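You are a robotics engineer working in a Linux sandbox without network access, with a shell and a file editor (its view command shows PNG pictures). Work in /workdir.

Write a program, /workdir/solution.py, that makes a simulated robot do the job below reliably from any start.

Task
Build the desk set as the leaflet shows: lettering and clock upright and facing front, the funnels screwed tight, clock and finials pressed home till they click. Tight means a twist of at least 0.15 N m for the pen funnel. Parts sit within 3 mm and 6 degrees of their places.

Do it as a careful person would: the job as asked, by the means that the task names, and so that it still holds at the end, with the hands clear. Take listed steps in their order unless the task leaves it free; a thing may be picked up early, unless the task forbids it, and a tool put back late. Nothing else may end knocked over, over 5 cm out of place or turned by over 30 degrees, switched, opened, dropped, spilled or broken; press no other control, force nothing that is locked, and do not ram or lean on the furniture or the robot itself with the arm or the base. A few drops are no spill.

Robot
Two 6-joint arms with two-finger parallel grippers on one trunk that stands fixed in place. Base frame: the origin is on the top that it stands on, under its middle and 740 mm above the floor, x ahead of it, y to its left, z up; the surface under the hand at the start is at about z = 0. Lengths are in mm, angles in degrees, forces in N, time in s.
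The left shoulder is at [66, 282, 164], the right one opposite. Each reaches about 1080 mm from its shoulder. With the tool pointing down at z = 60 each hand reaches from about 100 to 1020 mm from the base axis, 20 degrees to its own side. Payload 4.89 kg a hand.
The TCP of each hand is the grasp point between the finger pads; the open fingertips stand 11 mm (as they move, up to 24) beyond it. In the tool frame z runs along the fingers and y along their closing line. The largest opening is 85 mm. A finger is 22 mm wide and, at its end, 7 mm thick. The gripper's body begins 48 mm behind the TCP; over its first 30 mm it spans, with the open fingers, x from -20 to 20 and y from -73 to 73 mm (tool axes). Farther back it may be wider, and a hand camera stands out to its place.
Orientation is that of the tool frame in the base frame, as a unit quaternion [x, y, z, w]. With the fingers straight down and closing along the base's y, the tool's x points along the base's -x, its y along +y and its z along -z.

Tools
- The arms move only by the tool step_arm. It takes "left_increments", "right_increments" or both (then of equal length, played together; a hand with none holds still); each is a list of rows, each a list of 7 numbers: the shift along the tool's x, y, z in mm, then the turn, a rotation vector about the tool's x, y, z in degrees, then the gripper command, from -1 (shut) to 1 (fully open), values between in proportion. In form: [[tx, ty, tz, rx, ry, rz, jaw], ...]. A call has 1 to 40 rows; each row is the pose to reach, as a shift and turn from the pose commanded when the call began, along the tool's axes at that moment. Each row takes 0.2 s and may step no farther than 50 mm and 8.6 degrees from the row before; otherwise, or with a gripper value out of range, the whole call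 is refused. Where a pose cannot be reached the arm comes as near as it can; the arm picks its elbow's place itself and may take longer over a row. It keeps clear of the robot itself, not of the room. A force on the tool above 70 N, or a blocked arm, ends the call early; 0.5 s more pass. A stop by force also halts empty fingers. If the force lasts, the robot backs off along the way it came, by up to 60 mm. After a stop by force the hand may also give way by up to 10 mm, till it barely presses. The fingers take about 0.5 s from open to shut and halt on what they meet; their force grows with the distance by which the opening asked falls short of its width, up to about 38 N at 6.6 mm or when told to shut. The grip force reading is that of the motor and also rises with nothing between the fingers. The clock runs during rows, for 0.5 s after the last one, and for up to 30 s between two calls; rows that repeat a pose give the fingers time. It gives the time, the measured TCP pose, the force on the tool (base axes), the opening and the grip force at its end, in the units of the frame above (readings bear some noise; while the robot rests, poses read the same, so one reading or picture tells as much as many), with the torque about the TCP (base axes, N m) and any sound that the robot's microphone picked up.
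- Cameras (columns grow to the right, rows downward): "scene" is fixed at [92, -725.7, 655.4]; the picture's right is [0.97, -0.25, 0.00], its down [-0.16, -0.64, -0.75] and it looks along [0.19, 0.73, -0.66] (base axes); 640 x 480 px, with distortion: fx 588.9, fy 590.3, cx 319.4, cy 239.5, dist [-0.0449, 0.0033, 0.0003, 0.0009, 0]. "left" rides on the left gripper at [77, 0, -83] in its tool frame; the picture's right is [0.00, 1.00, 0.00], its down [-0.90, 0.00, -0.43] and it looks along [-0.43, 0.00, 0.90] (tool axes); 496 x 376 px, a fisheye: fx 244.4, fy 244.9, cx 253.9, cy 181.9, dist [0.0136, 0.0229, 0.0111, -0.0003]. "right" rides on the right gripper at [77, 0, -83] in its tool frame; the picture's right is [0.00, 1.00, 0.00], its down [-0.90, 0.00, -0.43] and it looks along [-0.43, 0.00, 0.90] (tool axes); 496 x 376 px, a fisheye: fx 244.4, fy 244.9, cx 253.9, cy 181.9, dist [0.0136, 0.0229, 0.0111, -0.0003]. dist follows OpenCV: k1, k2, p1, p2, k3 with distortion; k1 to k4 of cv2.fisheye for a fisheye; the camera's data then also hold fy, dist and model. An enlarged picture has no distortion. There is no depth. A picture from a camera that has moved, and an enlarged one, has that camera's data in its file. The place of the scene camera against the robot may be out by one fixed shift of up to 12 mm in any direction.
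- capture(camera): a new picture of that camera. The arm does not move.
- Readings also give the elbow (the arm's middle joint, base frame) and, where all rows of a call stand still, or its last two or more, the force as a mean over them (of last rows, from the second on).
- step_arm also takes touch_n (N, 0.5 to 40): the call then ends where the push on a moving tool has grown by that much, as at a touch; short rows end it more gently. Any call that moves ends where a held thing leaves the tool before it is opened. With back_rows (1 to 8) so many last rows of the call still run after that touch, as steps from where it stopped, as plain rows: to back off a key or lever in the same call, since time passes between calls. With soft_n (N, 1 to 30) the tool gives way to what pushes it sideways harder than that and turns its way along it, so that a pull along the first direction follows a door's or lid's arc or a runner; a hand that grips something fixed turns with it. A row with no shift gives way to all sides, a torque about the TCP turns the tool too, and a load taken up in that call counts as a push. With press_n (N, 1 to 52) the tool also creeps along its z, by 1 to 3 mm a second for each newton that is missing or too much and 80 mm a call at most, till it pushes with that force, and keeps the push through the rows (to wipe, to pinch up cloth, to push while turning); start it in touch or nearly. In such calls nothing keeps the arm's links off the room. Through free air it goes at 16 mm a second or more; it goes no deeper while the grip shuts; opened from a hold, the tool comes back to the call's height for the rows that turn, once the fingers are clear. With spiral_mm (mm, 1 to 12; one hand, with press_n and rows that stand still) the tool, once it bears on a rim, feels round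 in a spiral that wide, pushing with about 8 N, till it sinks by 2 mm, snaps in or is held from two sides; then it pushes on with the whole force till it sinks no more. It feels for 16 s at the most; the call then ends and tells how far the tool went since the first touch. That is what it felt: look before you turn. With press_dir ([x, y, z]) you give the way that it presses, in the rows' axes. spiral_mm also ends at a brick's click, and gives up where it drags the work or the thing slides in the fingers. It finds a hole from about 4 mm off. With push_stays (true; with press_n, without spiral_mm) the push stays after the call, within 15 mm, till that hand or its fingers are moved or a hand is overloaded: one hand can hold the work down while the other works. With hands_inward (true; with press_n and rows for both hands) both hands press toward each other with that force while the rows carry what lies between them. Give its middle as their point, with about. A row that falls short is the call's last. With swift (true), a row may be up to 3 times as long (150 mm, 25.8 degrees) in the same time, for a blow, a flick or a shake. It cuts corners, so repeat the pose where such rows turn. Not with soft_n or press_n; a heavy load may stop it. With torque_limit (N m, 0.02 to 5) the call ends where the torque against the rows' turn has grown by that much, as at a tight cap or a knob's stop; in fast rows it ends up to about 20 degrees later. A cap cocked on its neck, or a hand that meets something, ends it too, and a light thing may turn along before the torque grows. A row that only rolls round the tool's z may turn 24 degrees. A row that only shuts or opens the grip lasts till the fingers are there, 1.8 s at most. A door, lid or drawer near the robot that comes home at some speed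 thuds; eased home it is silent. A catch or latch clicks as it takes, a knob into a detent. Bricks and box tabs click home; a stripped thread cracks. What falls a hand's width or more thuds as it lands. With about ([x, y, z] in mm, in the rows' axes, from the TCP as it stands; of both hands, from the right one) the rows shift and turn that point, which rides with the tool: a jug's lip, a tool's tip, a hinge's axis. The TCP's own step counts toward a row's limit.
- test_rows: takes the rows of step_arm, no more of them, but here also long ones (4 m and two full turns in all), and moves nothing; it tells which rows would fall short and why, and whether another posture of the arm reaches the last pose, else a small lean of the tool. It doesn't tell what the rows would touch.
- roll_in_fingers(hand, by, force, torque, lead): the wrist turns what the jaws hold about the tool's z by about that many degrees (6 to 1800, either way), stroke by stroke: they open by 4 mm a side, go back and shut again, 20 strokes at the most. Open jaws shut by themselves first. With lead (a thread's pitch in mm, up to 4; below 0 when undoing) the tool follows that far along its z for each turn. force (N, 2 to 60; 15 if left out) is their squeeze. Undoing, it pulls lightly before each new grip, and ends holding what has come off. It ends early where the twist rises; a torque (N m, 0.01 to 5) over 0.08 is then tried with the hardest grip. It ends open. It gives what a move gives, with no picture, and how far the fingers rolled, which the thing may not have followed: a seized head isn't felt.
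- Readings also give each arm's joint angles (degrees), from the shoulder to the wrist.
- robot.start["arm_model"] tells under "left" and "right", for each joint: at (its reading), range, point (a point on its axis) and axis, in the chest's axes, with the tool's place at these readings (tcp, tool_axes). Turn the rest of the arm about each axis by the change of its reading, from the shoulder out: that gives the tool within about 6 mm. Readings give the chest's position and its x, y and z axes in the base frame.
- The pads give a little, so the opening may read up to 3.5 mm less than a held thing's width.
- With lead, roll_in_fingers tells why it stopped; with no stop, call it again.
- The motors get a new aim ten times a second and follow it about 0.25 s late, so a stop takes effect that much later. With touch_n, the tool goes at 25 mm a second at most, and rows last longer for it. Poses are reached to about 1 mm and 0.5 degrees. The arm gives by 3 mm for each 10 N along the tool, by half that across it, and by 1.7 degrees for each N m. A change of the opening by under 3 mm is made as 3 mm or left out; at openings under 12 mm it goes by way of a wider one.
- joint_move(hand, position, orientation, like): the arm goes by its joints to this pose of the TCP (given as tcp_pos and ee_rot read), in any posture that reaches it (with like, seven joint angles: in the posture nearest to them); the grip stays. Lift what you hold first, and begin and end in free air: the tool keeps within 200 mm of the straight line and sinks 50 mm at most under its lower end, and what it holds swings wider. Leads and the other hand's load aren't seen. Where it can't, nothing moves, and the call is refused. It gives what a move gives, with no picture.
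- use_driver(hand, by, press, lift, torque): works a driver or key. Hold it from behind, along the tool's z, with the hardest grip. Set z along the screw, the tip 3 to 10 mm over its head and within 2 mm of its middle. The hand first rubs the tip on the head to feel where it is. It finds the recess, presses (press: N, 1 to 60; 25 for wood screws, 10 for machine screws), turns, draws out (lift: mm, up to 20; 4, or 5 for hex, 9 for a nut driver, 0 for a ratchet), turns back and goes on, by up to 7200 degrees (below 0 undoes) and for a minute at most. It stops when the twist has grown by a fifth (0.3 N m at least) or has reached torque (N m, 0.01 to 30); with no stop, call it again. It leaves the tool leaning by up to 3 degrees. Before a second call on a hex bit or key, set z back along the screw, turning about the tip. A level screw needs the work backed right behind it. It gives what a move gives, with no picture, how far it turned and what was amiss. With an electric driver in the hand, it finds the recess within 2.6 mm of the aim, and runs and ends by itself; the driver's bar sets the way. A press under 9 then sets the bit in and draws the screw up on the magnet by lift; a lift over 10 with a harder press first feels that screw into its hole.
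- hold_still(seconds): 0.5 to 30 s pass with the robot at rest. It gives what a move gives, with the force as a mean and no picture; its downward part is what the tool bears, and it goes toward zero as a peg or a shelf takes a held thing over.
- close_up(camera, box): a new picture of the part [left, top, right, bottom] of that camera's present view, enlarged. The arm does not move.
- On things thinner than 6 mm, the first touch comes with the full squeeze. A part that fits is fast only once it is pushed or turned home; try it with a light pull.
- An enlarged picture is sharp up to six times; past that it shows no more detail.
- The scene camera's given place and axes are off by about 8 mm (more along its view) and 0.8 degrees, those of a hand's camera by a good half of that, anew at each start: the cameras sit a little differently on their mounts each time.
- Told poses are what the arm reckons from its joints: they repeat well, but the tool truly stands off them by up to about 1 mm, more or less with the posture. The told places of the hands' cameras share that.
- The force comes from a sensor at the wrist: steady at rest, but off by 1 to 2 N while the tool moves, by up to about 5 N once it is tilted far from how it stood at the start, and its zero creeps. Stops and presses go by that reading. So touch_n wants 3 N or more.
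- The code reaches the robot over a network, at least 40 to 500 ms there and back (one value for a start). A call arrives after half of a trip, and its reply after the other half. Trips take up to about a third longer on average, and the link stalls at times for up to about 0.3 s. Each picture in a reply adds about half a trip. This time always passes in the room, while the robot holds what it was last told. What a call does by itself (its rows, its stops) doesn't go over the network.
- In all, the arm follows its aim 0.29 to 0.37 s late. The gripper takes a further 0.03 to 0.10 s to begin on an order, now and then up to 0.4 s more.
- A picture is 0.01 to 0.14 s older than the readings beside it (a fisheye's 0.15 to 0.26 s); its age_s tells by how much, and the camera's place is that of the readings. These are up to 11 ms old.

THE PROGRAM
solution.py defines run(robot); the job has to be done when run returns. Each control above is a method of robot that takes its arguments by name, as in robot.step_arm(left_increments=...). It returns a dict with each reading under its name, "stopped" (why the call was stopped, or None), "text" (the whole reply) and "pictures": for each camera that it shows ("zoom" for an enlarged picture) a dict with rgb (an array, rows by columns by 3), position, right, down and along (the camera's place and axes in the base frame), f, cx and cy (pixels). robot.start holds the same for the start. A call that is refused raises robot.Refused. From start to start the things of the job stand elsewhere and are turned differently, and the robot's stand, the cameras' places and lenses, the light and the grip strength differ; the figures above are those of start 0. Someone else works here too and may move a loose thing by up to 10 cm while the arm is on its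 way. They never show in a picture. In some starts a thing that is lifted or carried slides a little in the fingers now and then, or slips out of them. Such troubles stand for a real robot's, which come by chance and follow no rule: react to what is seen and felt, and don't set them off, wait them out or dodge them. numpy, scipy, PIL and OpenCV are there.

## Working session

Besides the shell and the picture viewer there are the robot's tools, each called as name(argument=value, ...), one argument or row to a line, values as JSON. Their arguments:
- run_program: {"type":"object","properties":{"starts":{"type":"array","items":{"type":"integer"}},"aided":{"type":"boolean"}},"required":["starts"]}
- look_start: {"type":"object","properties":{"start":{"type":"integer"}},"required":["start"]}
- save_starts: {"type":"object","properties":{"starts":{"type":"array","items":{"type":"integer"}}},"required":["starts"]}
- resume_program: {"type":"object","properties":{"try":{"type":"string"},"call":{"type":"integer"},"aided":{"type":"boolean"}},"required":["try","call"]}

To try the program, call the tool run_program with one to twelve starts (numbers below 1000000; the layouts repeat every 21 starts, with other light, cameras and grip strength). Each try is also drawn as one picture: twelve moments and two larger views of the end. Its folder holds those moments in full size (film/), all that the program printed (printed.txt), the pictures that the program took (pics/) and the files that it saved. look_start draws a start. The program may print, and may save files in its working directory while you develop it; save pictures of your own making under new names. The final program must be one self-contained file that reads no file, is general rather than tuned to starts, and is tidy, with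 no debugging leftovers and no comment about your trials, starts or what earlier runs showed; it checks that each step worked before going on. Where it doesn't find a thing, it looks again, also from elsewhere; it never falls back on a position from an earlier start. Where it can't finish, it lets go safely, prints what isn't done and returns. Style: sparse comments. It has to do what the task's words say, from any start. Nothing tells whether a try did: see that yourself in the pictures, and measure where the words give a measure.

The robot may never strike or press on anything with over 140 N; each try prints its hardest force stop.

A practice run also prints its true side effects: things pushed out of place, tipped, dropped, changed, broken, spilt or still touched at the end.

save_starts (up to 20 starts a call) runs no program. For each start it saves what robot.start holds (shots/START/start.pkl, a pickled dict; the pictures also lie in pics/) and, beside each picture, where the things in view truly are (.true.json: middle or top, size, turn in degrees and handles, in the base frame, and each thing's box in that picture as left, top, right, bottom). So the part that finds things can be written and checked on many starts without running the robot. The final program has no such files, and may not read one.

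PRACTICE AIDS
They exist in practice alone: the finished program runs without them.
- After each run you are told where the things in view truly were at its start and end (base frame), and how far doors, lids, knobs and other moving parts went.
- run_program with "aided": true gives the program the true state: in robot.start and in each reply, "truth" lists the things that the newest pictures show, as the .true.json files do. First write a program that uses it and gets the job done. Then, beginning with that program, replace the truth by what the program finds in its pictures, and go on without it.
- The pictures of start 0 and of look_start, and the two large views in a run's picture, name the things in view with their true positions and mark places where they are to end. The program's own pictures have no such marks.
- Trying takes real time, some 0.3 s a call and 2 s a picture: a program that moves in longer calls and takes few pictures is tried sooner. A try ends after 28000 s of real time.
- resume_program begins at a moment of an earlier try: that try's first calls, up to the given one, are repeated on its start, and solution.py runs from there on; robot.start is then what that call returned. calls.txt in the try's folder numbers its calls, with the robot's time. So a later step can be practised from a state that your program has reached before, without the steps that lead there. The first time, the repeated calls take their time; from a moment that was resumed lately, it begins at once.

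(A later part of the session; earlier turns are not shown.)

```bash
cd /workdir && sed -n 1,380p dev/p7_work.py
```

```text
# ---------------------------------------------------------------- looking round

SURVEY = [((440, 260, 340), 0), ((330, 40, 340), 0), ((190, 150, 340), 10)]
WIDER_SURVEY = [((480, 440, 380), 0), ((470, 60, 380), -10), ((300, 300, 360), 15), ((210, 40, 380), 25)]
TILES = [(20, 15, 220, 215), (153, 15, 353, 215), (285, 15, 485, 215)]
FINE = (3, 2, 1.2, 0.8, 0.6)


def extent(thing, margin, T=None):
    return apply(thing.T if T is None else T, cuboid(thing.kind.low - margin, thing.kind.high + margin))


def tour(cell, stops):
    views = []
    for hand, side in zip(cell.hands, (1, -1)):
        taken = []
        for (x, y, z), tilt in stops:
            try:
                cell.travel(hand, shift(x, side * y, z) @ turn(Y, tilt) @ DOWN, None if hand.held else OPEN)
            except Trouble:
                continue
            taken += [snap(hand, box=box) for box in TILES]
        if hand.white is None and taken:
            hand.white = table_colour(taken)
        views += taken
        for v in taken: keep(v, 'survey')  # dbg
    return views


def vantage(cell, hand, point, tool, aside, rise=60):
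    """Takes the hand, turned as near to this tool pose as it can be, to see the point from so far aside of straight on."""
    options = sorted(itertools.product((0, 35, 80, 130), (0, 25, -25, 55, -55, 90, -90, 135, -135, 180), (0, 20, -20)),
                     key=lambda o: o[0] + abs(o[1]) + 6 * abs(o[2]))
    poses = np.array([frame(point) @ turn(Z, yaw) @ frame(R=tool[:3, :3]) @ turn(Y, lean) @ shift(aside - 77, 0, -rise - more)
                      for more, yaw, lean in options])
    width, load = (hand.held.width, hand.held.beads()) if hand.held else (OPEN, None)
    slack = cell.space(hand).slack(poses, width, load)
    for pose in poses[slack > 6][:3]:
        try:
            return cell.travel(hand, pose, None if hand.held else OPEN)
        except Trouble:
            continue
    raise Trouble(f'the {hand.name} hand finds no place to look from')


def calibrate_lenses(cell):
    middle, area = apply(cell.base.T, (0, 0, TOP)), plate(0, 2, TOP, 64, 50)
    for hand in cell.hands:
        facing = np.degrees(np.arctan2(*(middle - hand.arm.foot * hand.arm.mirror)[1::-1]))
        views, space = [], cell.space(hand)
        shots = [(-130, 0, 0), (-45, 0, 60), (45, 0, -60), (130, 0, 0), (0, 20, 0), (0, -15, 0),
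                 (-85, 0, 0), (85, 0, 0), (0, 0, 0), (-40, -20, 0), (40, -20, 0), (180, 0, 0), (180, 20, 0)]
        for k, (yaw, tilt, side) in enumerate(shots):
            R = turn(Z, facing + yaw) @ turn(Y, tilt) @ DOWN
            ray = apply(R, (-0.15, side / 250, 1))
            pose = moved(R, middle + ray * 260 / ray[2] - apply(R, LENS[:3, 3]))
            if len(views) < 6 and space.slack(pose, OPEN) > 0:
                try:
                    cell.travel(hand, pose, OPEN)
                except Trouble:
                    continue
                views.append(snap(hand, apply(cell.base.T, area)))
        cell.base.T = calibrate(hand, cell.base, views)
        hand.calibrated = True
        log('lens', hand.name, len(views), untwist(inv(LENS) @ hand.lens), cell.base.T[:3, 3], yaw_of(cell.base.T))  # dbg


def move_base(cell, T):
    for thing in cell.things:
        if thing.seat is cell.base:
            thing.T = T @ inv(cell.base.T) @ thing.T
    cell.base.T = T


def survey(cell, steps):
    """Finds the base, the stands and every part that is neither fitted nor held."""
    views = []
    for stops in SURVEY, WIDER_SURVEY:
        views += tour(cell, stops)
        T = find_base(views, cell.base)
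        if T is None:
            continue
        cell.base = cell.base or Thing(BASE, T)
        move_base(cell, T)
        if not all(hand.calibrated for hand in cell.hands):
            cell.things = [cell.base]
            calibrate_lenses(cell)
        if stops is SURVEY:
            inspect(cell, steps)
        held = [hand.held.thing for hand in cell.hands if hand.held]
        things = [cell.base, *held, *[place.thing for place in steps if place.thing]]
        wanted = without([place.kind for place in steps], things)
        for thing in find_stands(views, cell.things):
            if thing.kind.fixture or thing.kind in wanted and doubts(thing, cell.mirages) < 2:
                things.append(thing)
                wanted = without(wanted, [thing])
        leaflet = find_leaflet(views, cell.base) or next((t for t in cell.things if t.kind is LEAFLET), None)
        things += [leaflet] if leaflet else []
        parts = find_parts(wanted, views, things, cell.mirages)
        cell.things, cell.fixed = things + parts, [] if leaflet else UNSEEN[1:]
        orient_board(cell.things)
        log('found', [(t.kind.name, *t.middle.round().astype(int).tolist()) for t in cell.things if not t.fitted], 'missing', [k.name for k in without(wanted, parts)])  # dbg
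        if leaflet and not without(wanted, parts):
            return
    if not cell.base:
        raise Lost('the base is nowhere to be seen')


def without(kinds, things):
    """The kinds, less one for each of the things."""
    return list((Counter(kinds) - Counter(thing.kind for thing in things)).elements())


def leeway(thing, settled):
    if thing.sunk > thing.T[2, 3]:
        lean = 3 if thing.kind is PEN else 0.7
        return 2, 2, 0.4, lean, lean, 2
    return (2, 2, 0.4, 0.2, 0.2, 4) if settled else (3, 3, 2, 6, 6, 10)


def identify(thing, views, things):
    """Turns a part of symmetrical outline so that its marks match the views; returns whether that is certain."""
    kind = thing.kind
    if kind is CLOCK:
        def red(T):
            return max(sampled(v.mask(RED), v, T, [[(0, 13, 17), (-1, 15.5, 17), (1, 15.5, 17)]]).mean() for v in views)

        thing.T = max((thing.T @ turn(Z, a) for a in range(0, 360, 3)), key=red)
        return red(thing.T) > 120
    if len(kind.twins) < 2:
        return True
    poses = [fit(Thing(kind, thing.T, thing.sunk), [v], (1, 1, 0.1, 0.1, 0.1, 1), things, FINE)[0] for v in views]
    scores = [sum(mark_seen(kind, T @ twin, v) for T, v in zip(poses, views)) for twin in kind.twins]
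    scores[0] += 1.2 * thing.oriented
    log('  marks', np.round(scores, 2))  # dbg
    thing.T = thing.T @ kind.twins[int(np.argmax(scores))]
    second, best = sorted(scores)[-2:]
    return best - second > 1.0


def examine(cell, hand, thing, tool):
    """Looks closely at a loose part and corrects its pose; returns the views."""
    kind, others = thing.kind, [t for t in cell.things if t is not thing]
    top = np.r_[thing.middle[:2], extent(thing, 0)[:, 2].max()]
    yaw = yaw_of(thing.T) + 90 if kind is SIGN else np.degrees(np.arctan2(-tool[0, 1], tool[1, 1]))
    views = []

    def look(turned, aside):
        vantage(cell, hand, top, turn(Z, yaw + turned) @ DOWN, aside)
        views.append(snap(hand, extent(thing, 12)))
        keep(views[-1], f'{kind.name}', [thing])  # dbg

    def worth(guess):
        guess.T, share = fit(guess, views, np.array(leeway(guess, False)) * (2, 2, 1, 1, 1, 1), others, (7, 5) + FINE)
        return share * (1 if kind is SIGN else min(1, 0.3 + agreement(guess, views))), guess

    look(0, 0)
    look(0, 77)
    guesses = [worth(Thing(kind, thing.T, thing.sunk))]
    if thing.sunk < 0 and (guesses[0][0] < 0.7 or kind is not CASE and abs(thing.T[2, 2]) < 0.95):
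        found = sorted(candidates(kind, views, others), key=lambda c: -c[0])[:3]
        guesses += [worth(guess) for _, guess in found if np.linalg.norm(guess.middle - thing.middle) < 25]
    score, guess = max(guesses, key=lambda g: g[0])
    log('  examined', kind.name, hand.name, [round(g[0], 2) for g in guesses], guess.middle - thing.middle)  # dbg
    if score < 0.4:
        cell.mirages.append(thing)
        raise Lost(f'the {kind.name} is not where it was')
    thing.T, thing.oriented = guess.T, thing.oriented and guess is guesses[0][1]
    for turned in (180, 90, 270, None):
        thing.oriented = identify(thing, views, others)
        if thing.oriented or turned is None or kind in (PILLAR, CASE) and abs(thing.T[2, 2]) < 0.5:
            break
        look(turned, 100)
    thing.settled = thing.sunk < 0 and settle(thing, others)
    thing.T, share = fit(thing, views, leeway(thing, thing.settled), others, FINE)
    log('  at', thing.middle, 'axis', thing.T[:3, 2], 'yaw %.1f' % yaw_of(thing.T), 'share %.2f' % share, thing.settled)  # dbg
    return views


# ---------------------------------------------------------------- taking and putting

CLICK, PITCH, TIGHT = 'snap', 1.0, 0.25
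FASTENED = CLOCK, FINIAL, FUNNEL


def feel(hand, goal, touch=6.0, pace=2.0, fast=0.0):
    """Goes straight to the goal, the first mm of it faster, and stops at a touch; returns how much of the way is left."""
    way = goal[:3, 3] - hand.T[:3, 3]
    fast = np.clip(fast, 0, np.linalg.norm(way) - pace)
    middle = moved(goal, unit(way) * fast - way)
    why = hand.play((line(hand.T, middle, 5.0, 2) if fast > 0 else []) + line(middle, goal, pace, 2), touch_n=touch)
    left = (goal[:3, 3] - hand.T[:3, 3]) @ unit(way)
    log('  feel', why, 'left %.2f' % left, 'off', untwist(inv(goal) @ hand.T), 'F', hand.read('force'), hand.sounds)  # dbg
    return left


def let_go(hand, width, back=RETREAT):
    if hand.held:
        thing = hand.held.thing
        thing.T, thing.holder, hand.held = hand.T @ hand.held.pose, None, None
    hand.jaws(min(width, OPEN))
    hand.move(hand.T @ shift(z=-back), step=15)


def between_fingers(kind, grip):
    """How far the part reaches into the gripper, from the fingertips."""
    points = apply(inv(grip.tool), kind.points)
    return tip(grip.width) - min(points[np.abs(points[:, 0]) < 30, 2], default=0)


def take(cell, move, thing, views):
    hand, grip, kind = move.hand, move.grip, thing.kind
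    inside = between_fingers(kind, grip)
    back = max(inside + 15, 40)
    cell.tried.append((hand, grip))
    cell.travel(hand, thing.T @ grip.tool @ shift(z=-back), grip.width + move.spare, [thing.T @ grip.tool])
    views = views + [snap(hand, extent(thing, 6))]
    keep(views[-1], f'{kind.name} pre', [thing])  # dbg
    if fit(thing, views[-1:], leeway(thing, thing.settled), cell.things, FINE)[1] < (0.2 if kind is SIGN else 0.35):
        raise Lost(f'the {kind.name} has moved')
    before = thing.T  # dbg
    thing.T, share = fit(thing, views, leeway(thing, thing.settled), cell.things, FINE)
    log('  pre-grasp', untwist(inv(before) @ thing.T), 'share %.2f' % share)  # dbg
    goal = thing.T @ grip.tool
    out = way_out(thing)
    if not thing.seat and cell.space(hand, [thing]).slack(shifted(goal[None], np.outer((0.5, 1), out)), grip.width).min() < 2:
        out = 3 * Z - np.linalg.norm(out) * goal[:3, 2]
    if not hand.reaches(goal, moved(goal, out)):
        raise Trouble(f'the {hand.name} arm can\'t take the {kind.name} that way')
    hand.move(goal @ shift(z=-inside - 4), step=15)
    if feel(hand, goal, fast=inside - 2) > 1.5:
        hand.move(goal @ shift(z=-back), step=15)
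        raise Trouble(f'a finger met something at the {kind.name}')
    width = hand.jaws(0)
    log('  width', width, hand.read('grasp_force'), 'F', hand.read('force'))  # dbg
    pose = squared(inv(hand.T) @ thing.T, grip)
    closed = max(grip.width - 4.5, EMPTY) < width < grip.width + 2.5
    if not closed or hand.move(moved(hand.T, out), step=5, touch_n=9) or hand.width < EMPTY:
        log('  not taken', hand.reply['stopped'], hand.width)  # dbg
        let_go(hand, grip.width + move.spare, back)
        raise Trouble(f'the {kind.name} did not come with the fingers')
    hand.held, thing.holder = Load(thing, pose, grip.width, grip.point), hand
    thing.sunk, thing.seat = -50.0, None


def squared(pose, grip):
    """The part's pose in the hand once the pads have centred it and turned it parallel to them."""
    error = untwist(pose @ grip.tool)
    return twist(error * [1, 0, 1, 0, 1, 0]) @ inv(grip.tool)


def check_load(hand, view):
    """Corrects the pose of the held part, which may have slid or swung between the pads."""
    load, kind = hand.held, hand.held.thing.kind
    thing, axes, before = load.thing, view.tool[:3, :3], view.tool @ load.pose
    pads = frame(apply(before, load.point))

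    def found(swing, scope, reaches):
        thing.T = pads @ turn(axes[:, 1], swing) @ inv(pads) @ before
        T, share = fit(thing, [view], scope * np.array((0.4, 0.2, 3, 0.5, 3, 0.5)), (), reaches, axes)
        return share - abs(swing) / 1500, np.linalg.norm(apply(T, kind.points) - apply(before, kind.points), axis=1).max(), T

    share, slid, T = found(0, 1, FINE)
    if share < 0.6 or slid > 2.5:
        swings = (0, 15, -15) if kind is SIGN else (0, 20, -20, 45, -45, 90, -90, 135, -135)
        share, slid, T = max([(share + 0.03, slid, T)] + [found(a, 3, WIDE + FINE) for a in swings], key=lambda f: f[0])
    log('  load', np.r_[axes.T @ (apply(T, load.point) - pads[:3, 3]), rotvec(inv(view.tool) @ T @ inv(load.pose))], 'share %.2f' % share, hand.width)  # dbg
    load.unsure = share < 0.3
    thing.T = before if load.unsure else T
    load.pose = inv(view.tool) @ thing.T
    if load.unsure or slid > 5:
        raise Trouble(f'the {kind.name} slid in the fingers')


def lay_down(cell, move, thing):
    hand = move.hand
    goal = move.rest @ inv(hand.held.pose)
    cell.travel(hand, moved(goal, STANDOFF * Z), None, [goal])
    view = snap(hand, np.vstack([extent(thing, 8, hand.T @ hand.held.pose), extent(thing, 0, move.rest)]))
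    check_load(hand, view)
    keep(view, f'{thing.kind.name} lay', [thing])  # dbg
    goal = move.rest @ inv(hand.held.pose)
    hand.move(moved(goal, 8 * Z), step=10)
    left = feel(hand, moved(goal, -0.6 * Z), 4.0)
    let_go(hand, move.grip.width + RELEASE)
    thing.T = moved(thing.T, Z * (move.rest[2, 3] - thing.T[2, 3]))


def refit_base(cell, views):
    """Corrects the base's pose by the last of the views; the earlier ones move with it."""
    scope = 1 if len(views) == 1 else 0.4
    T, share = fit(cell.base, views[-1:], (2 * scope, 2 * scope, 0.4, 0.05, 0.05, 0.7 * scope), cell.things, (5,) + FINE)
    log('  base', untwist(inv(cell.base.T) @ T), 'share %.2f' % share)  # dbg
    T = upright(T[:3, 3], yaw_of(T))
    for view in views[:-1]:
        view.tool = T @ inv(cell.base.T) @ view.tool
    move_base(cell, T)
    return share


def refit_seat(cell, place, views):
    """Corrects the pose of the base and of the parts that the next one goes into."""
    shares = [refit_base(cell, views)]
    for host in place.hosts:
        host.thing.T = cell.base.T @ host.pose
        host.thing.T, share = fit(host.thing, views, (0.3, 0.3, 0.2, 1, 1, 1), cell.things, FINE)
        log('  host', untwist(inv(cell.base.T @ host.pose) @ host.thing.T), 'share %.2f' % share)  # dbg
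        shares.append(share)
    if max(shares[1:] or shares) < 0.35:
        raise Lost(f'the seat of the {place.kind.name} is not where it was')


def bring(cell, move, thing, place):
    """Carries the part to just before its place and measures both; returns the tool pose that seats it, and the way in."""
    hand, way = move.hand, cell.base.T[:3, :3] @ place.way

    def seated():
        return place.goal(cell.base) @ move.spin @ inv(hand.held.pose)

    mouth = place.goal(cell.base)[:3, 3] - place.depth * way
    area = mouth + cuboid(*np.outer((-1, 1), (thing.kind.radius * 0.6 + 14,) * 2 + (12,)))
    area = np.vstack([area] + [extent(host.thing, 3) for host in place.hosts])
    bottom = apply(hand.held.pose, thing.kind.points)[:, 2].max()
    vantage(cell, hand, mouth, seated(), 5, bottom + 35)
    views = [snap(hand, area)]
    keep(views[-1], f'{thing.kind.name} seat', cell.things)  # dbg
    refit_seat(cell, place, views)
    cell.travel(hand, moved(seated(), -way * place.standoff), None, [seated()])
    views.append(snap(hand, np.vstack([area, extent(thing, 5, hand.T @ hand.held.pose)])))
    check_load(hand, views[-1])
    refit_seat(cell, place, views)
    keep(views[-1], f'{thing.kind.name} near', cell.things)  # dbg
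    if not hand.reaches(moved(seated(), 2 * way)):
        raise Trouble(f'the {hand.name} arm can\'t fit the {thing.kind.name} that way')
    return seated(), way, views


def short_of(hand, goal, way):
    return (goal[:3, 3] - hand.T[:3, 3]) @ way


def approach(hand, place, goal, way):
    """Brings the part to 2 mm before its mouth; returns the push that the sensor reads there in free air."""
    for gap in (6, 2):
        why = hand.move(moved(goal, -way * (place.depth + gap)), step=8)
        log('  above', untwist(inv(moved(goal, -way * (place.depth + gap))) @ hand.T))  # dbg
        if why:
            raise Trouble(f'the hand was stopped before the seat: {why}')
    return -hand.read('force') @ way


def push(hand, way, newtons, rows=8, **options):
    return hand.play([hand.T] * rows, press_n=float(max(newtons, 1)), press_dir=(way @ hand.T[:3, :3]).tolist(), **options)


def slide_in(hand, place, goal, way, catch=0.0):
    """Lets the part slide under a light push that gives way sideways, till it is so near its seat or stuck."""
    tare, before, searched = approach(hand, place, goal, way), np.inf, False
    while (left := short_of(hand, goal, way)) > catch + 1.5:
        if left < before - 1:
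            why = push(hand, way, tare + 9, int(7 + left / 3), soft_n=1)
        elif left > max(place.depth - 2.5, catch + 2) and not searched:
            why, searched = push(hand, way, tare + 9, spiral_mm=3), True
        else:
            break
        before = left
        log('  slid', why, searched, 'short %.2f' % short_of(hand, goal, way), untwist(inv(goal) @ hand.T), 'F', hand.read('force'), hand.sounds)  # dbg
    if left > catch + 3:
        raise Trouble(f'the {place.kind.name} does not go in')
    return tare


def together(cell, shifts):
    """Shifts both hands at once, slowly; returns whether both got there."""
    n, rows = int(max(map(np.linalg.norm, shifts.values())) / 0.6) + 1, {}
    for hand, v in shifts.items():
        rows.update(hand.rows([moved(hand.T, v * min(k / n, 1)) for k in range(1, n + 3)], hand.asked))
    reply = cell.robot.step_arm(**rows)
```

```bash
cd /workdir && sed -n 381,720p dev/p7_work.py; cat dev/p8_dbg.py dev/p0_dbg.py
```

```text
    return not any([hand.note(reply) for hand in shifts])


def press_clock(cell, hand, place, goal, way):
    """The other hand backs the case while this one presses the clock till it clicks."""
    helper, known = cell.other(hand), len(hand.refused)

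    def backs(pose):
        try:
            return cell.drive(helper, moved(pose, 3 * way + 30 * Z), 0) and not helper.move(moved(pose, 3 * way), step=6, touch_n=5) \
                and helper.reaches(moved(pose, -3 * way)) and hand.reaches(moved(goal, 5 * way))
        except Trouble:
            return False

    prop = next((pose for _, pose in props(cell, hand, place.hosts[0].thing, [goal])[0][:12] if backs(pose)), None)
    del hand.refused[known:]
    try:
        if prop is None:
            raise Trouble('the other hand does not get behind the clock case')
        tare = approach(hand, place, goal, way)
        hand.play(line(hand.T, moved(goal, -0.5 * way), 1.0), soft_n=1, touch_n=8)
        log('  entered', 'short %.2f' % short_of(hand, goal, way), -hand.read('force') @ way - tare)  # dbg
        if short_of(hand, goal, way) > 3.5:
            raise Trouble('the clock does not go in')
        helper.move(moved(prop, -3 * way), step=0.8, touch_n=4)
        strokes = 0
        while CLICK not in hand.sounds and strokes < 12 and -hand.read('force') @ way < tare + 36:
            strokes += 1
            if not together(cell, {hand: 1.5 * way, helper: -1.2 * way}) or short_of(hand, goal, way) > 5:
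                break
            log('  squeeze', 'short %.2f' % short_of(hand, goal, way), -hand.read('force') @ way - tare, helper.read('force') @ way, hand.sounds)  # dbg
        while (pushes := np.array([-hand.read('force') @ way - tare, helper.read('force') @ way])).min() > 4.5 and strokes:
            strokes -= 1
            together(cell, {hand: -0.3 * pushes.min() * way, helper: 0.3 * pushes.min() * way})
            log('  eased', 'short %.2f' % short_of(hand, goal, way), -hand.read('force') @ way - tare, helper.read('force') @ way)  # dbg
    finally:
        helper.play([moved(helper.T, 4 * way), moved(helper.T, 5 * way + 15 * Z), moved(helper.T, 5 * way + 45 * Z)])
    if CLICK not in hand.sounds:
        raise Trouble('the clock did not click')


def press_finial(hand, place, goal, way):
    tare = slide_in(hand, place, goal, way, 1.5)
    for newtons in (20, 30):
        if CLICK not in hand.sounds:
            why = push(hand, way, tare + newtons)
            log('  press', newtons, why, untwist(inv(goal) @ hand.T), hand.read('force'), hand.sounds)  # dbg
    if CLICK not in hand.sounds:
        raise Trouble('the finial did not click')


def screw_funnel(hand, place, goal, way):
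    slide_in(hand, place, goal, way, 5)
    grasp = hand.width

    def roll(by, **options):
        why = hand.note(hand.robot.roll_in_fingers(hand=hand.name, by=by, force=30, lead=np.sign(by) * PITCH, **options))
        log('  roll', why, untwist(inv(goal) @ hand.T), hand.width)  # dbg
        return why or ''

    why = next(filter(None, (roll(1800, torque=TIGHT) for _ in range(4))), '')
    if 'twist' not in why or short_of(hand, goal, way) > 3:
        any(roll(-1800) or hand.width < grasp + 2 for _ in range(3))
        hand.jaws(0)
        raise Trouble('the funnel did not come tight on its seat')


def slot_sign(cell, hand, place, views):
    """The slots have no lead-in, so the corner under the camera goes in first, then the other, each lined up by eye."""
    load, sign = hand.held, hand.held.thing
    near = int(np.sign(load.pose[0, 0]))
    area = np.vstack([extent(host.thing, 2) for host in place.hosts])

    def mouths(end):
        middle = place.goal(cell.base) @ shift(z=place.depth)
        return middle @ shift(apply(inv(middle) @ place.hosts[end > 0].thing.T, (5, 0, 52))[0] - end * 41)

    def aim(end, lean, reach, height, aside=0.0):
        near_corner = shift(near * reach, aside * (end == near), height) @ turn(Z, end * aside / 1.48 * (end != near))
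        return mouths(end) @ near_corner @ turn(Y, near * lean) @ shift(-near * 42.5) @ inv(load.pose)

    def corner(end):
        return apply(inv(mouths(end)) @ hand.T @ load.pose, (end * 42.5, 0, 0))

    def line_up(end, pose, aside, swung):
        for _ in range(3):
            goal = aim(end, *pose, aside)
            hand.play([moved(goal, 3 * Z), moved(goal, 1.5 * Z), goal])
            view = snap(hand, np.vstack([area, extent(sign, 3, hand.T @ load.pose)]))
            if end == near:
                check_load(hand, view)
            elif swung:
                sign.T, sign.sunk = view.tool @ load.pose, mouths(end)[2, 3] + 1
                sign.T = fit(sign, [view], (0.1, 0.1, 0.1, 0.1, 2, 0.1), (), FINE, view.tool[:3, :3])[0]
                log('  swung', rotvec(inv(view.tool) @ sign.T @ inv(load.pose)))  # dbg
                load.pose, sign.sunk, swung = inv(view.tool) @ sign.T, -50.0, False
            refit_seat(cell, place, views + [view])
            keep(view, 'sign corner', cell.things)  # dbg
            log('  corner', end, aside, corner(end))  # dbg
            if abs(corner(end)[1] - aside) < 0.2 and corner(end)[2] < 4:
                break

    def dips(end):
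        depth, hinge = corner(end)[2] + 3.5, hand.T @ load.pose @ shift(near * 42.5)
        goal = moved(hand.T, -depth * Z) if end == near else hinge @ turn(Y, -near * depth / 1.48) @ inv(hinge) @ hand.T
        why = hand.play(line(hand.T, goal, 0.5, 0.3), touch_n=3)
        log('  dip', why and why[:18], corner(end), hand.read('force'), hand.read('wrist_torque'))  # dbg
        return not why

    for end, pose in (near, (9.5, 41, 2)), (-near, (5, 42.9, -5.4)):
        for k, aside in enumerate((0, 0.55, -0.55, 0, 1.1, -1.1, 1.6, -1.6)):
            line_up(end, pose, aside, k > 0)
            if dips(end):
                break
        else:
            raise Trouble('the sign does not find its slots')
        if end == near:
            hand.move(aim(end, 9.5, 41.3, -5.4))
    goal = aim(-near, 0, 42.8, -place.depth)
    hand.move(moved(goal, (place.depth - 11) * Z), step=2, touch_n=4) or hand.play(line(hand.T, goal, 2.0), soft_n=1, touch_n=5)
    log('  down', untwist(inv(goal) @ hand.T), hand.read('force'))  # dbg
    if short_of(hand, goal, -Z) > 12:
        raise Trouble('the sign does not go down')


def seen_in_place(cell, place, view):
    """Whether the view shows the part in its place; None if it doesn't tell."""
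    thing, goal = place.thing, place.goal(cell.base)
    lean = 4 if thing.kind is PEN else 1.5
    thing.T = goal
    if thing.kind is SIGN and abs(unit(view.camera[:3, 3] - thing.middle) @ goal[:3, 1]) < 0.25:
        return None
    keep(view, f'{thing.kind.name} done', cell.things)  # dbg
    T, share = fit(thing, [view], (0.5, 0.5, 1.5, lean, lean, 2), cell.things, (5,) + FINE if thing.kind is PEN else FINE)
    off = untwist(inv(goal @ frame(thing.pivot)) @ T @ frame(thing.pivot))
    colour = cover(view, thing, goal, backdrop(view, thing, cell.things))
    log('  verify', thing.kind.name, off, 'share %.2f' % share, 'cover', colour and round(colour, 2))  # dbg
    if share < 0.4:
        return False if colour is not None and colour < 0.3 else None
    fine = np.linalg.norm(off[:3]) < 2.8 and np.linalg.norm(off[3:]) < (8 if thing.kind is PEN else 5)
    thing.T = T if fine else goal
    return bool(fine)


def verify(cell, hand, place, view=None, checked=False):
    """Whether the part is seen in its place, with further looks if need be; if not, it counts as loose again.

    Of a part that was checked before, this takes two looks that speak against it.
    """
    thing, answers = place.thing, [view and seen_in_place(cell, place, view)]
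    for turned in 90, 20, 160:
        if any(answers):
            break
        try:
            vantage(cell, hand, thing.middle, cell.base.T @ turn(Z, turned) @ DOWN, 110, 70)
        except Trouble:
            continue
        view = snap(hand, extent(thing, 30))
        refit_base(cell, [view])
        answers.append(seen_in_place(cell, place, view))
    thing.fitted = any(answers) or checked and answers.count(False) < 2
    place.thing = thing if thing.fitted else None
    return thing.fitted


def onlooker(cell):
    return min(cell.hands, key=lambda hand: (bool(hand.held), hand.arm.mirror[1] * cell.base.T[1, 3]))


def inspect(cell, steps):
    """Looks over the parts that were fitted; returns whether they all still are."""
    hand, fitted = onlooker(cell), [place for place in steps if place.thing]
    if fitted:
        vantage(cell, hand, apply(cell.base.T, (0, 0, 50)), cell.base.T @ turn(Z, 90) @ DOWN, 90, 190)
        view = snap(hand, np.vstack([extent(place.thing, 15) for place in fitted]))
        refit_base(cell, [view])
    return all([verify(cell, hand, place, view, checked=True) for place in fitted])


def find_seated(cell, place):
    """A part that is nowhere else to be seen may have slid into its place. If it has yet to be made fast, it stays loose."""
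    thing = place.thing = Thing(place.kind, place.goal(cell.base), place.sunk, cell.base)
    cell.things.append(thing)
    if not verify(cell, onlooker(cell), place):
        cell.things.remove(thing)
        raise Lost(f'no {place.kind.name} is to be seen')
    if place.kind in FASTENED:
        place.thing, thing.fitted = None, False


def fit_part(cell, move, thing, place):
    hand, kind = move.hand, thing.kind
    goal, way, views = bring(cell, move, thing, place)
    hand.sounds = ''
    try:
        if kind is SIGN:
            slot_sign(cell, hand, place, views)
        elif kind is CLOCK:
            press_clock(cell, hand, place, goal, way)
        else:
            {FINIAL: press_finial, FUNNEL: screw_funnel}.get(kind, slide_in)(hand, place, goal, way)
    except Trouble:
        if hand.move(moved(hand.T, -way * (place.standoff - short_of(hand, goal, way))), step=5, touch_n=9):
            let_go(hand, move.grip.width + RELEASE)
            raise Lost(f'the {kind.name} is stuck')
        raise
    let_go(hand, move.grip.width + RELEASE, max(RETREAT, between_fingers(kind, move.grip) * (kind is PEN) + 8))
    thing.sunk, thing.seat, thing.fitted, place.thing = place.sunk, cell.base, True, thing
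    if not verify(cell, hand, place, snap(hand, extent(thing, 10)), kind in FASTENED):
        raise Lost(f'the {kind.name} is not in its place')
    for hand in cell.hands:
        hand.refused.clear()


# ---------------------------------------------------------------- the job

CARRIES, TROUBLES = 80, 25
TROUBLES = 8  # dbg


def choose(cell, place):
    """Picks the handiest loose part for the place and looks at it; returns it, the move and the views."""
    (_, move), thing = min(((plan(cell, t, place), t) for t in cell.loose(place.kind)), key=lambda p: p[0][0])
    views = []
    for _ in range(2):
        hand = move.hand if move else cell.hands[int(thing.middle[1] < 0)]
        if views and views[0].hand is hand:
            break
        views = examine(cell, hand, thing, thing.T @ move.grip.tool if move else DOWN)
        cost, move = plan(cell, thing, place, prefer=hand)
    while not move and cell.daring < 18:
        cell.daring += 6
        cost, move = plan(cell, thing, place)
    if not move:
        cell.daring = 0
        raise Lost(f'there is no way to take the {thing.kind.name}')
    log(place.kind.name, move.hand.name, 'cost %.0f' % cost, 'tilt %.0f' % angle_between(-move.grip.tool[:3, 2], Z), 'to', 'place' if move.rest is None else move.rest[:3, 3])  # dbg
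    return thing, move, views


def put_aside(cell, hand):
    """Lowers whatever the hand holds to a bare spot on the table and lets go."""
    thing = hand.held.thing
    for spot in free_spots(cell, thing):
        R = frame(R=hand.T[:3, :3])
        low = moved(R, spot - Z * min(apply(R @ hand.held.pose, thing.kind.points)[:, 2].min(), -30))
        try:
            cell.travel(hand, moved(low, 50 * Z))
        except Trouble:
            continue
        hand.move(moved(low, -30 * Z), step=4, touch_n=4)
        let_go(hand, hand.width + 16, 50)
        break


def carry(cell, place):
    """One carry of a part, to its place or to where it can be taken better."""
    hand = next((hand for hand in cell.hands if hand.held), None)
    if hand:
        thing = hand.held.thing
        thing.T = hand.T @ hand.held.pose
        move = None if hand.held.unsure or thing.kind is not place.kind else plan(cell, thing, place)[1]
        if not move:
            put_aside(cell, hand)
            raise Lost(f'the {thing.kind.name} had to be put down')
    else:
        thing, move, views = choose(cell, place)
        take(cell, move, thing, views)
    mark(cell, STEPS, 'held ' + thing.kind.name)  # dbg
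    if STOP == thing.kind.name: raise SystemExit  # dbg
    if move.rest is None:
        fit_part(cell, move, thing, place)
    else:
        lay_down(cell, move, thing)
    cell.tried, cell.daring = [], 0


def dropped(cell):
    """Forgets loads that are gone; returns whether there was one."""
    gone = False
    for hand in cell.hands:
        load, hand.held = hand.held, None
        if load and hand.jaws(0) < EMPTY:
            load.thing.holder, gone = None, True
        else:
            hand.held = load
    return gone


def build(cell, steps):
    """Works through the steps, looking round afresh whenever something is amiss; returns whether all is done."""
    unsure, troubles = True, 0
    if RESUME: unsure = False  # dbg
    for _ in range(CARRIES):
        try:
            if unsure:
                survey(cell, steps)
            unsure = False
            place = next((place for place in steps if not place.thing), None)
            if SKIP: place = next((place for place in steps if not place.thing and place.kind.name not in SKIP), None) or exit()  # dbg
            if not place:
                if inspect(cell, steps):
                    return True
                raise Lost('a part is no longer in its place')
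            mark(cell, steps, place.kind.name)  # dbg
            (carry if cell.loose(place.kind) else find_seated)(cell, place)
        except Trouble as trouble:
            print(f'Trying again: {trouble}.')
            troubles += 1
            unsure = dropped(cell) or unsure or isinstance(trouble, Lost)
            if troubles > TROUBLES:
                break
    return False


def run(robot):
    robot = Counted(robot)  # dbg
    cell, steps = Cell(robot), places()
    STEPS[:] = steps  # dbg
    if RESUME: more = restore(cell, steps)  # dbg
    if RESUME and 'experiment' in globals(): return experiment(cell, steps, more)  # dbg
    for hand in cell.hands:
        if RESUME: break  # dbg
        hand.move(moved(hand.T, Z * max(0, 340 - hand.T[2, 3])))
    done = build(cell, steps)
    for hand in cell.hands:
        try:
            if hand.held:
                put_aside(cell, hand)
            if hand.T[2, 3] < 260:
                any(cell.drive(hand, hand.arm.pose(q)) for q in PARKS)
        except Trouble as trouble:
            print(f'The {hand.name} hand could not withdraw: {trouble}.')
    left = [place.kind.name for place in steps if not place.thing] or ['the last check']
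    print('The desk set is built.' if done else f'Not done: {", ".join(left)}.')
_run = run  # dbg
def run(robot):  # dbg
    try: _run(robot)  # dbg
    except SystemExit: pass  # dbg
    finally: pickle.dump(SAVED, open('x.pkl', 'wb'))  # dbg
import pickle, time, base64, types  # dbg
import numpy as np  # dbg
np.set_printoptions(precision=2, suppress=True, linewidth=200)  # dbg
SAVED, CLOCKS, CALLS, RESUME, TRUTH = {}, [], [0], None, {}  # dbg
STEPS, STOP, SKIP = [], None, ()  # dbg
def exit(): raise SystemExit  # dbg
def log(*a): print('%4.0f' % CLOCKS[-1] if CLOCKS else '', *a)  # dbg
def keep(v, name, things=()):  # dbg
    import cv2  # dbg
    SAVED['%03d %s' % (sum('tool' in d for d in SAVED.values()), name)] = dict(png=cv2.imencode('.png', v.rgb)[1], f=v.f, centre=v.centre, tool=v.tool, width=v.width, name=v.hand.name, lens=v.hand.lens, white=v.hand.white,  # dbg
        things=[(t.kind.name, t.pose_in(v).copy(), t.sunk, t.holder is v.hand) for t in things])  # dbg
class Counted:  # dbg
    def __init__(self, robot):  # dbg
        self.robot, self.Refused, self.start = robot, robot.Refused, dict(robot.start)  # dbg
        if RESUME:  # dbg
            self.start.update(RESUME['start']); CALLS[0] = RESUME['call']  # dbg
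    def __getattr__(self, name):  # dbg
        def call(**kw):  # dbg
            r = getattr(self.robot, name)(**kw); CALLS[0] += 1  # dbg
            if r.get('truth'): TRUTH['last'] = r['truth']  # dbg
            return r  # dbg
        return call  # dbg
def mark(cell, steps, name, **more):  # dbg
    ts = cell.things  # dbg
    at = lambda t: next((k for k, u in enumerate(ts) if u is t), None)  # dbg
    s = cell.robot.start  # dbg
    SAVED['ckpt %d %s' % (CALLS[0], name)] = dict(call=CALLS[0], more=more, fixed=list(cell.fixed), base=at(cell.base),  # dbg
        start=dict(arm_model=s['arm_model'], pictures={n: {**s['pictures'][n], 'rgb': s['pictures'][n]['rgb'] * 0} for n in ('left', 'right')}),  # dbg
        things=[(t.kind.name, t.T.copy(), t.sunk, at(t.seat), t.settled) for t in ts], steps=[(at(p.thing), 0) for p in steps],  # dbg
        hands=[(h.lens, h.white, list(h.mounts), h.asked, h.held and (at(h.held.thing), h.held.pose, h.held.width, h.held.point)) for h in cell.hands])  # dbg
    log('ckpt', CALLS[0], name)  # dbg
def restore(cell, steps):  # dbg
    R = RESUME  # dbg
    kinds = {k.name: k for k in globals().values() if isinstance(k, Kind)}  # dbg
    ts = cell.things = [Thing(kinds[n], T, sunk) for n, T, sunk, _, _ in R['things']]  # dbg
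    get = lambda k: None if k is None else ts[k]  # dbg
    for t, (*_, seat, settled) in zip(ts, R['things']): t.seat, t.settled, t.oriented, t.fitted = get(seat), settled, seat == R['base'], seat == R['base']  # dbg
    for p, (k, done) in zip(steps, R['steps']): p.thing = get(k)  # dbg
    cell.base, cell.fixed = get(R['base']), R['fixed']  # dbg
    for h in cell.hands: h.calibrated = True  # dbg
    for h, (h.lens, h.white, h.mounts, h.asked, held) in zip(cell.hands, R['hands']):  # dbg
        if held: h.held = Load(ts[held[0]], *(tuple(held[1:]) + (ts[held[0]].kind.grips[0].point,))[:3]); ts[held[0]].holder = h; ts[held[0]].oriented = True  # dbg
    return R['more']  # dbg
def truths(*words):  # dbg
    for t in TRUTH.get('last', ()):  # dbg
        if any(w in t['name'] for w in words): log('    true', t['name'], t['centre'], 'yaw', t['yaw'], 'tilt', t['tilt'])  # dbg
def balk(hand, reply):  # dbg
    other = Hand(hand.robot, 'left' if hand.name == 'right' else 'right'); other.reply = reply  # dbg
    a, b = arm_beads(hand, hand.q, hand.width), arm_beads(other, other.q, other.width)  # dbg
    d = np.linalg.norm(a[:, None, :3] - b[:, :3], axis=2) - a[:, 3:] - b[:, 3]  # dbg
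    log('    balk', hand.name, hand.q.round(1).tolist(), other.q.round(1).tolist(), hand.width, other.width, 'gap %.1f' % d.min(), np.unravel_index(d.argmin(), d.shape), 'trunk %.1f' % block_gap(TRUNK, a[6:]))  # dbg
```

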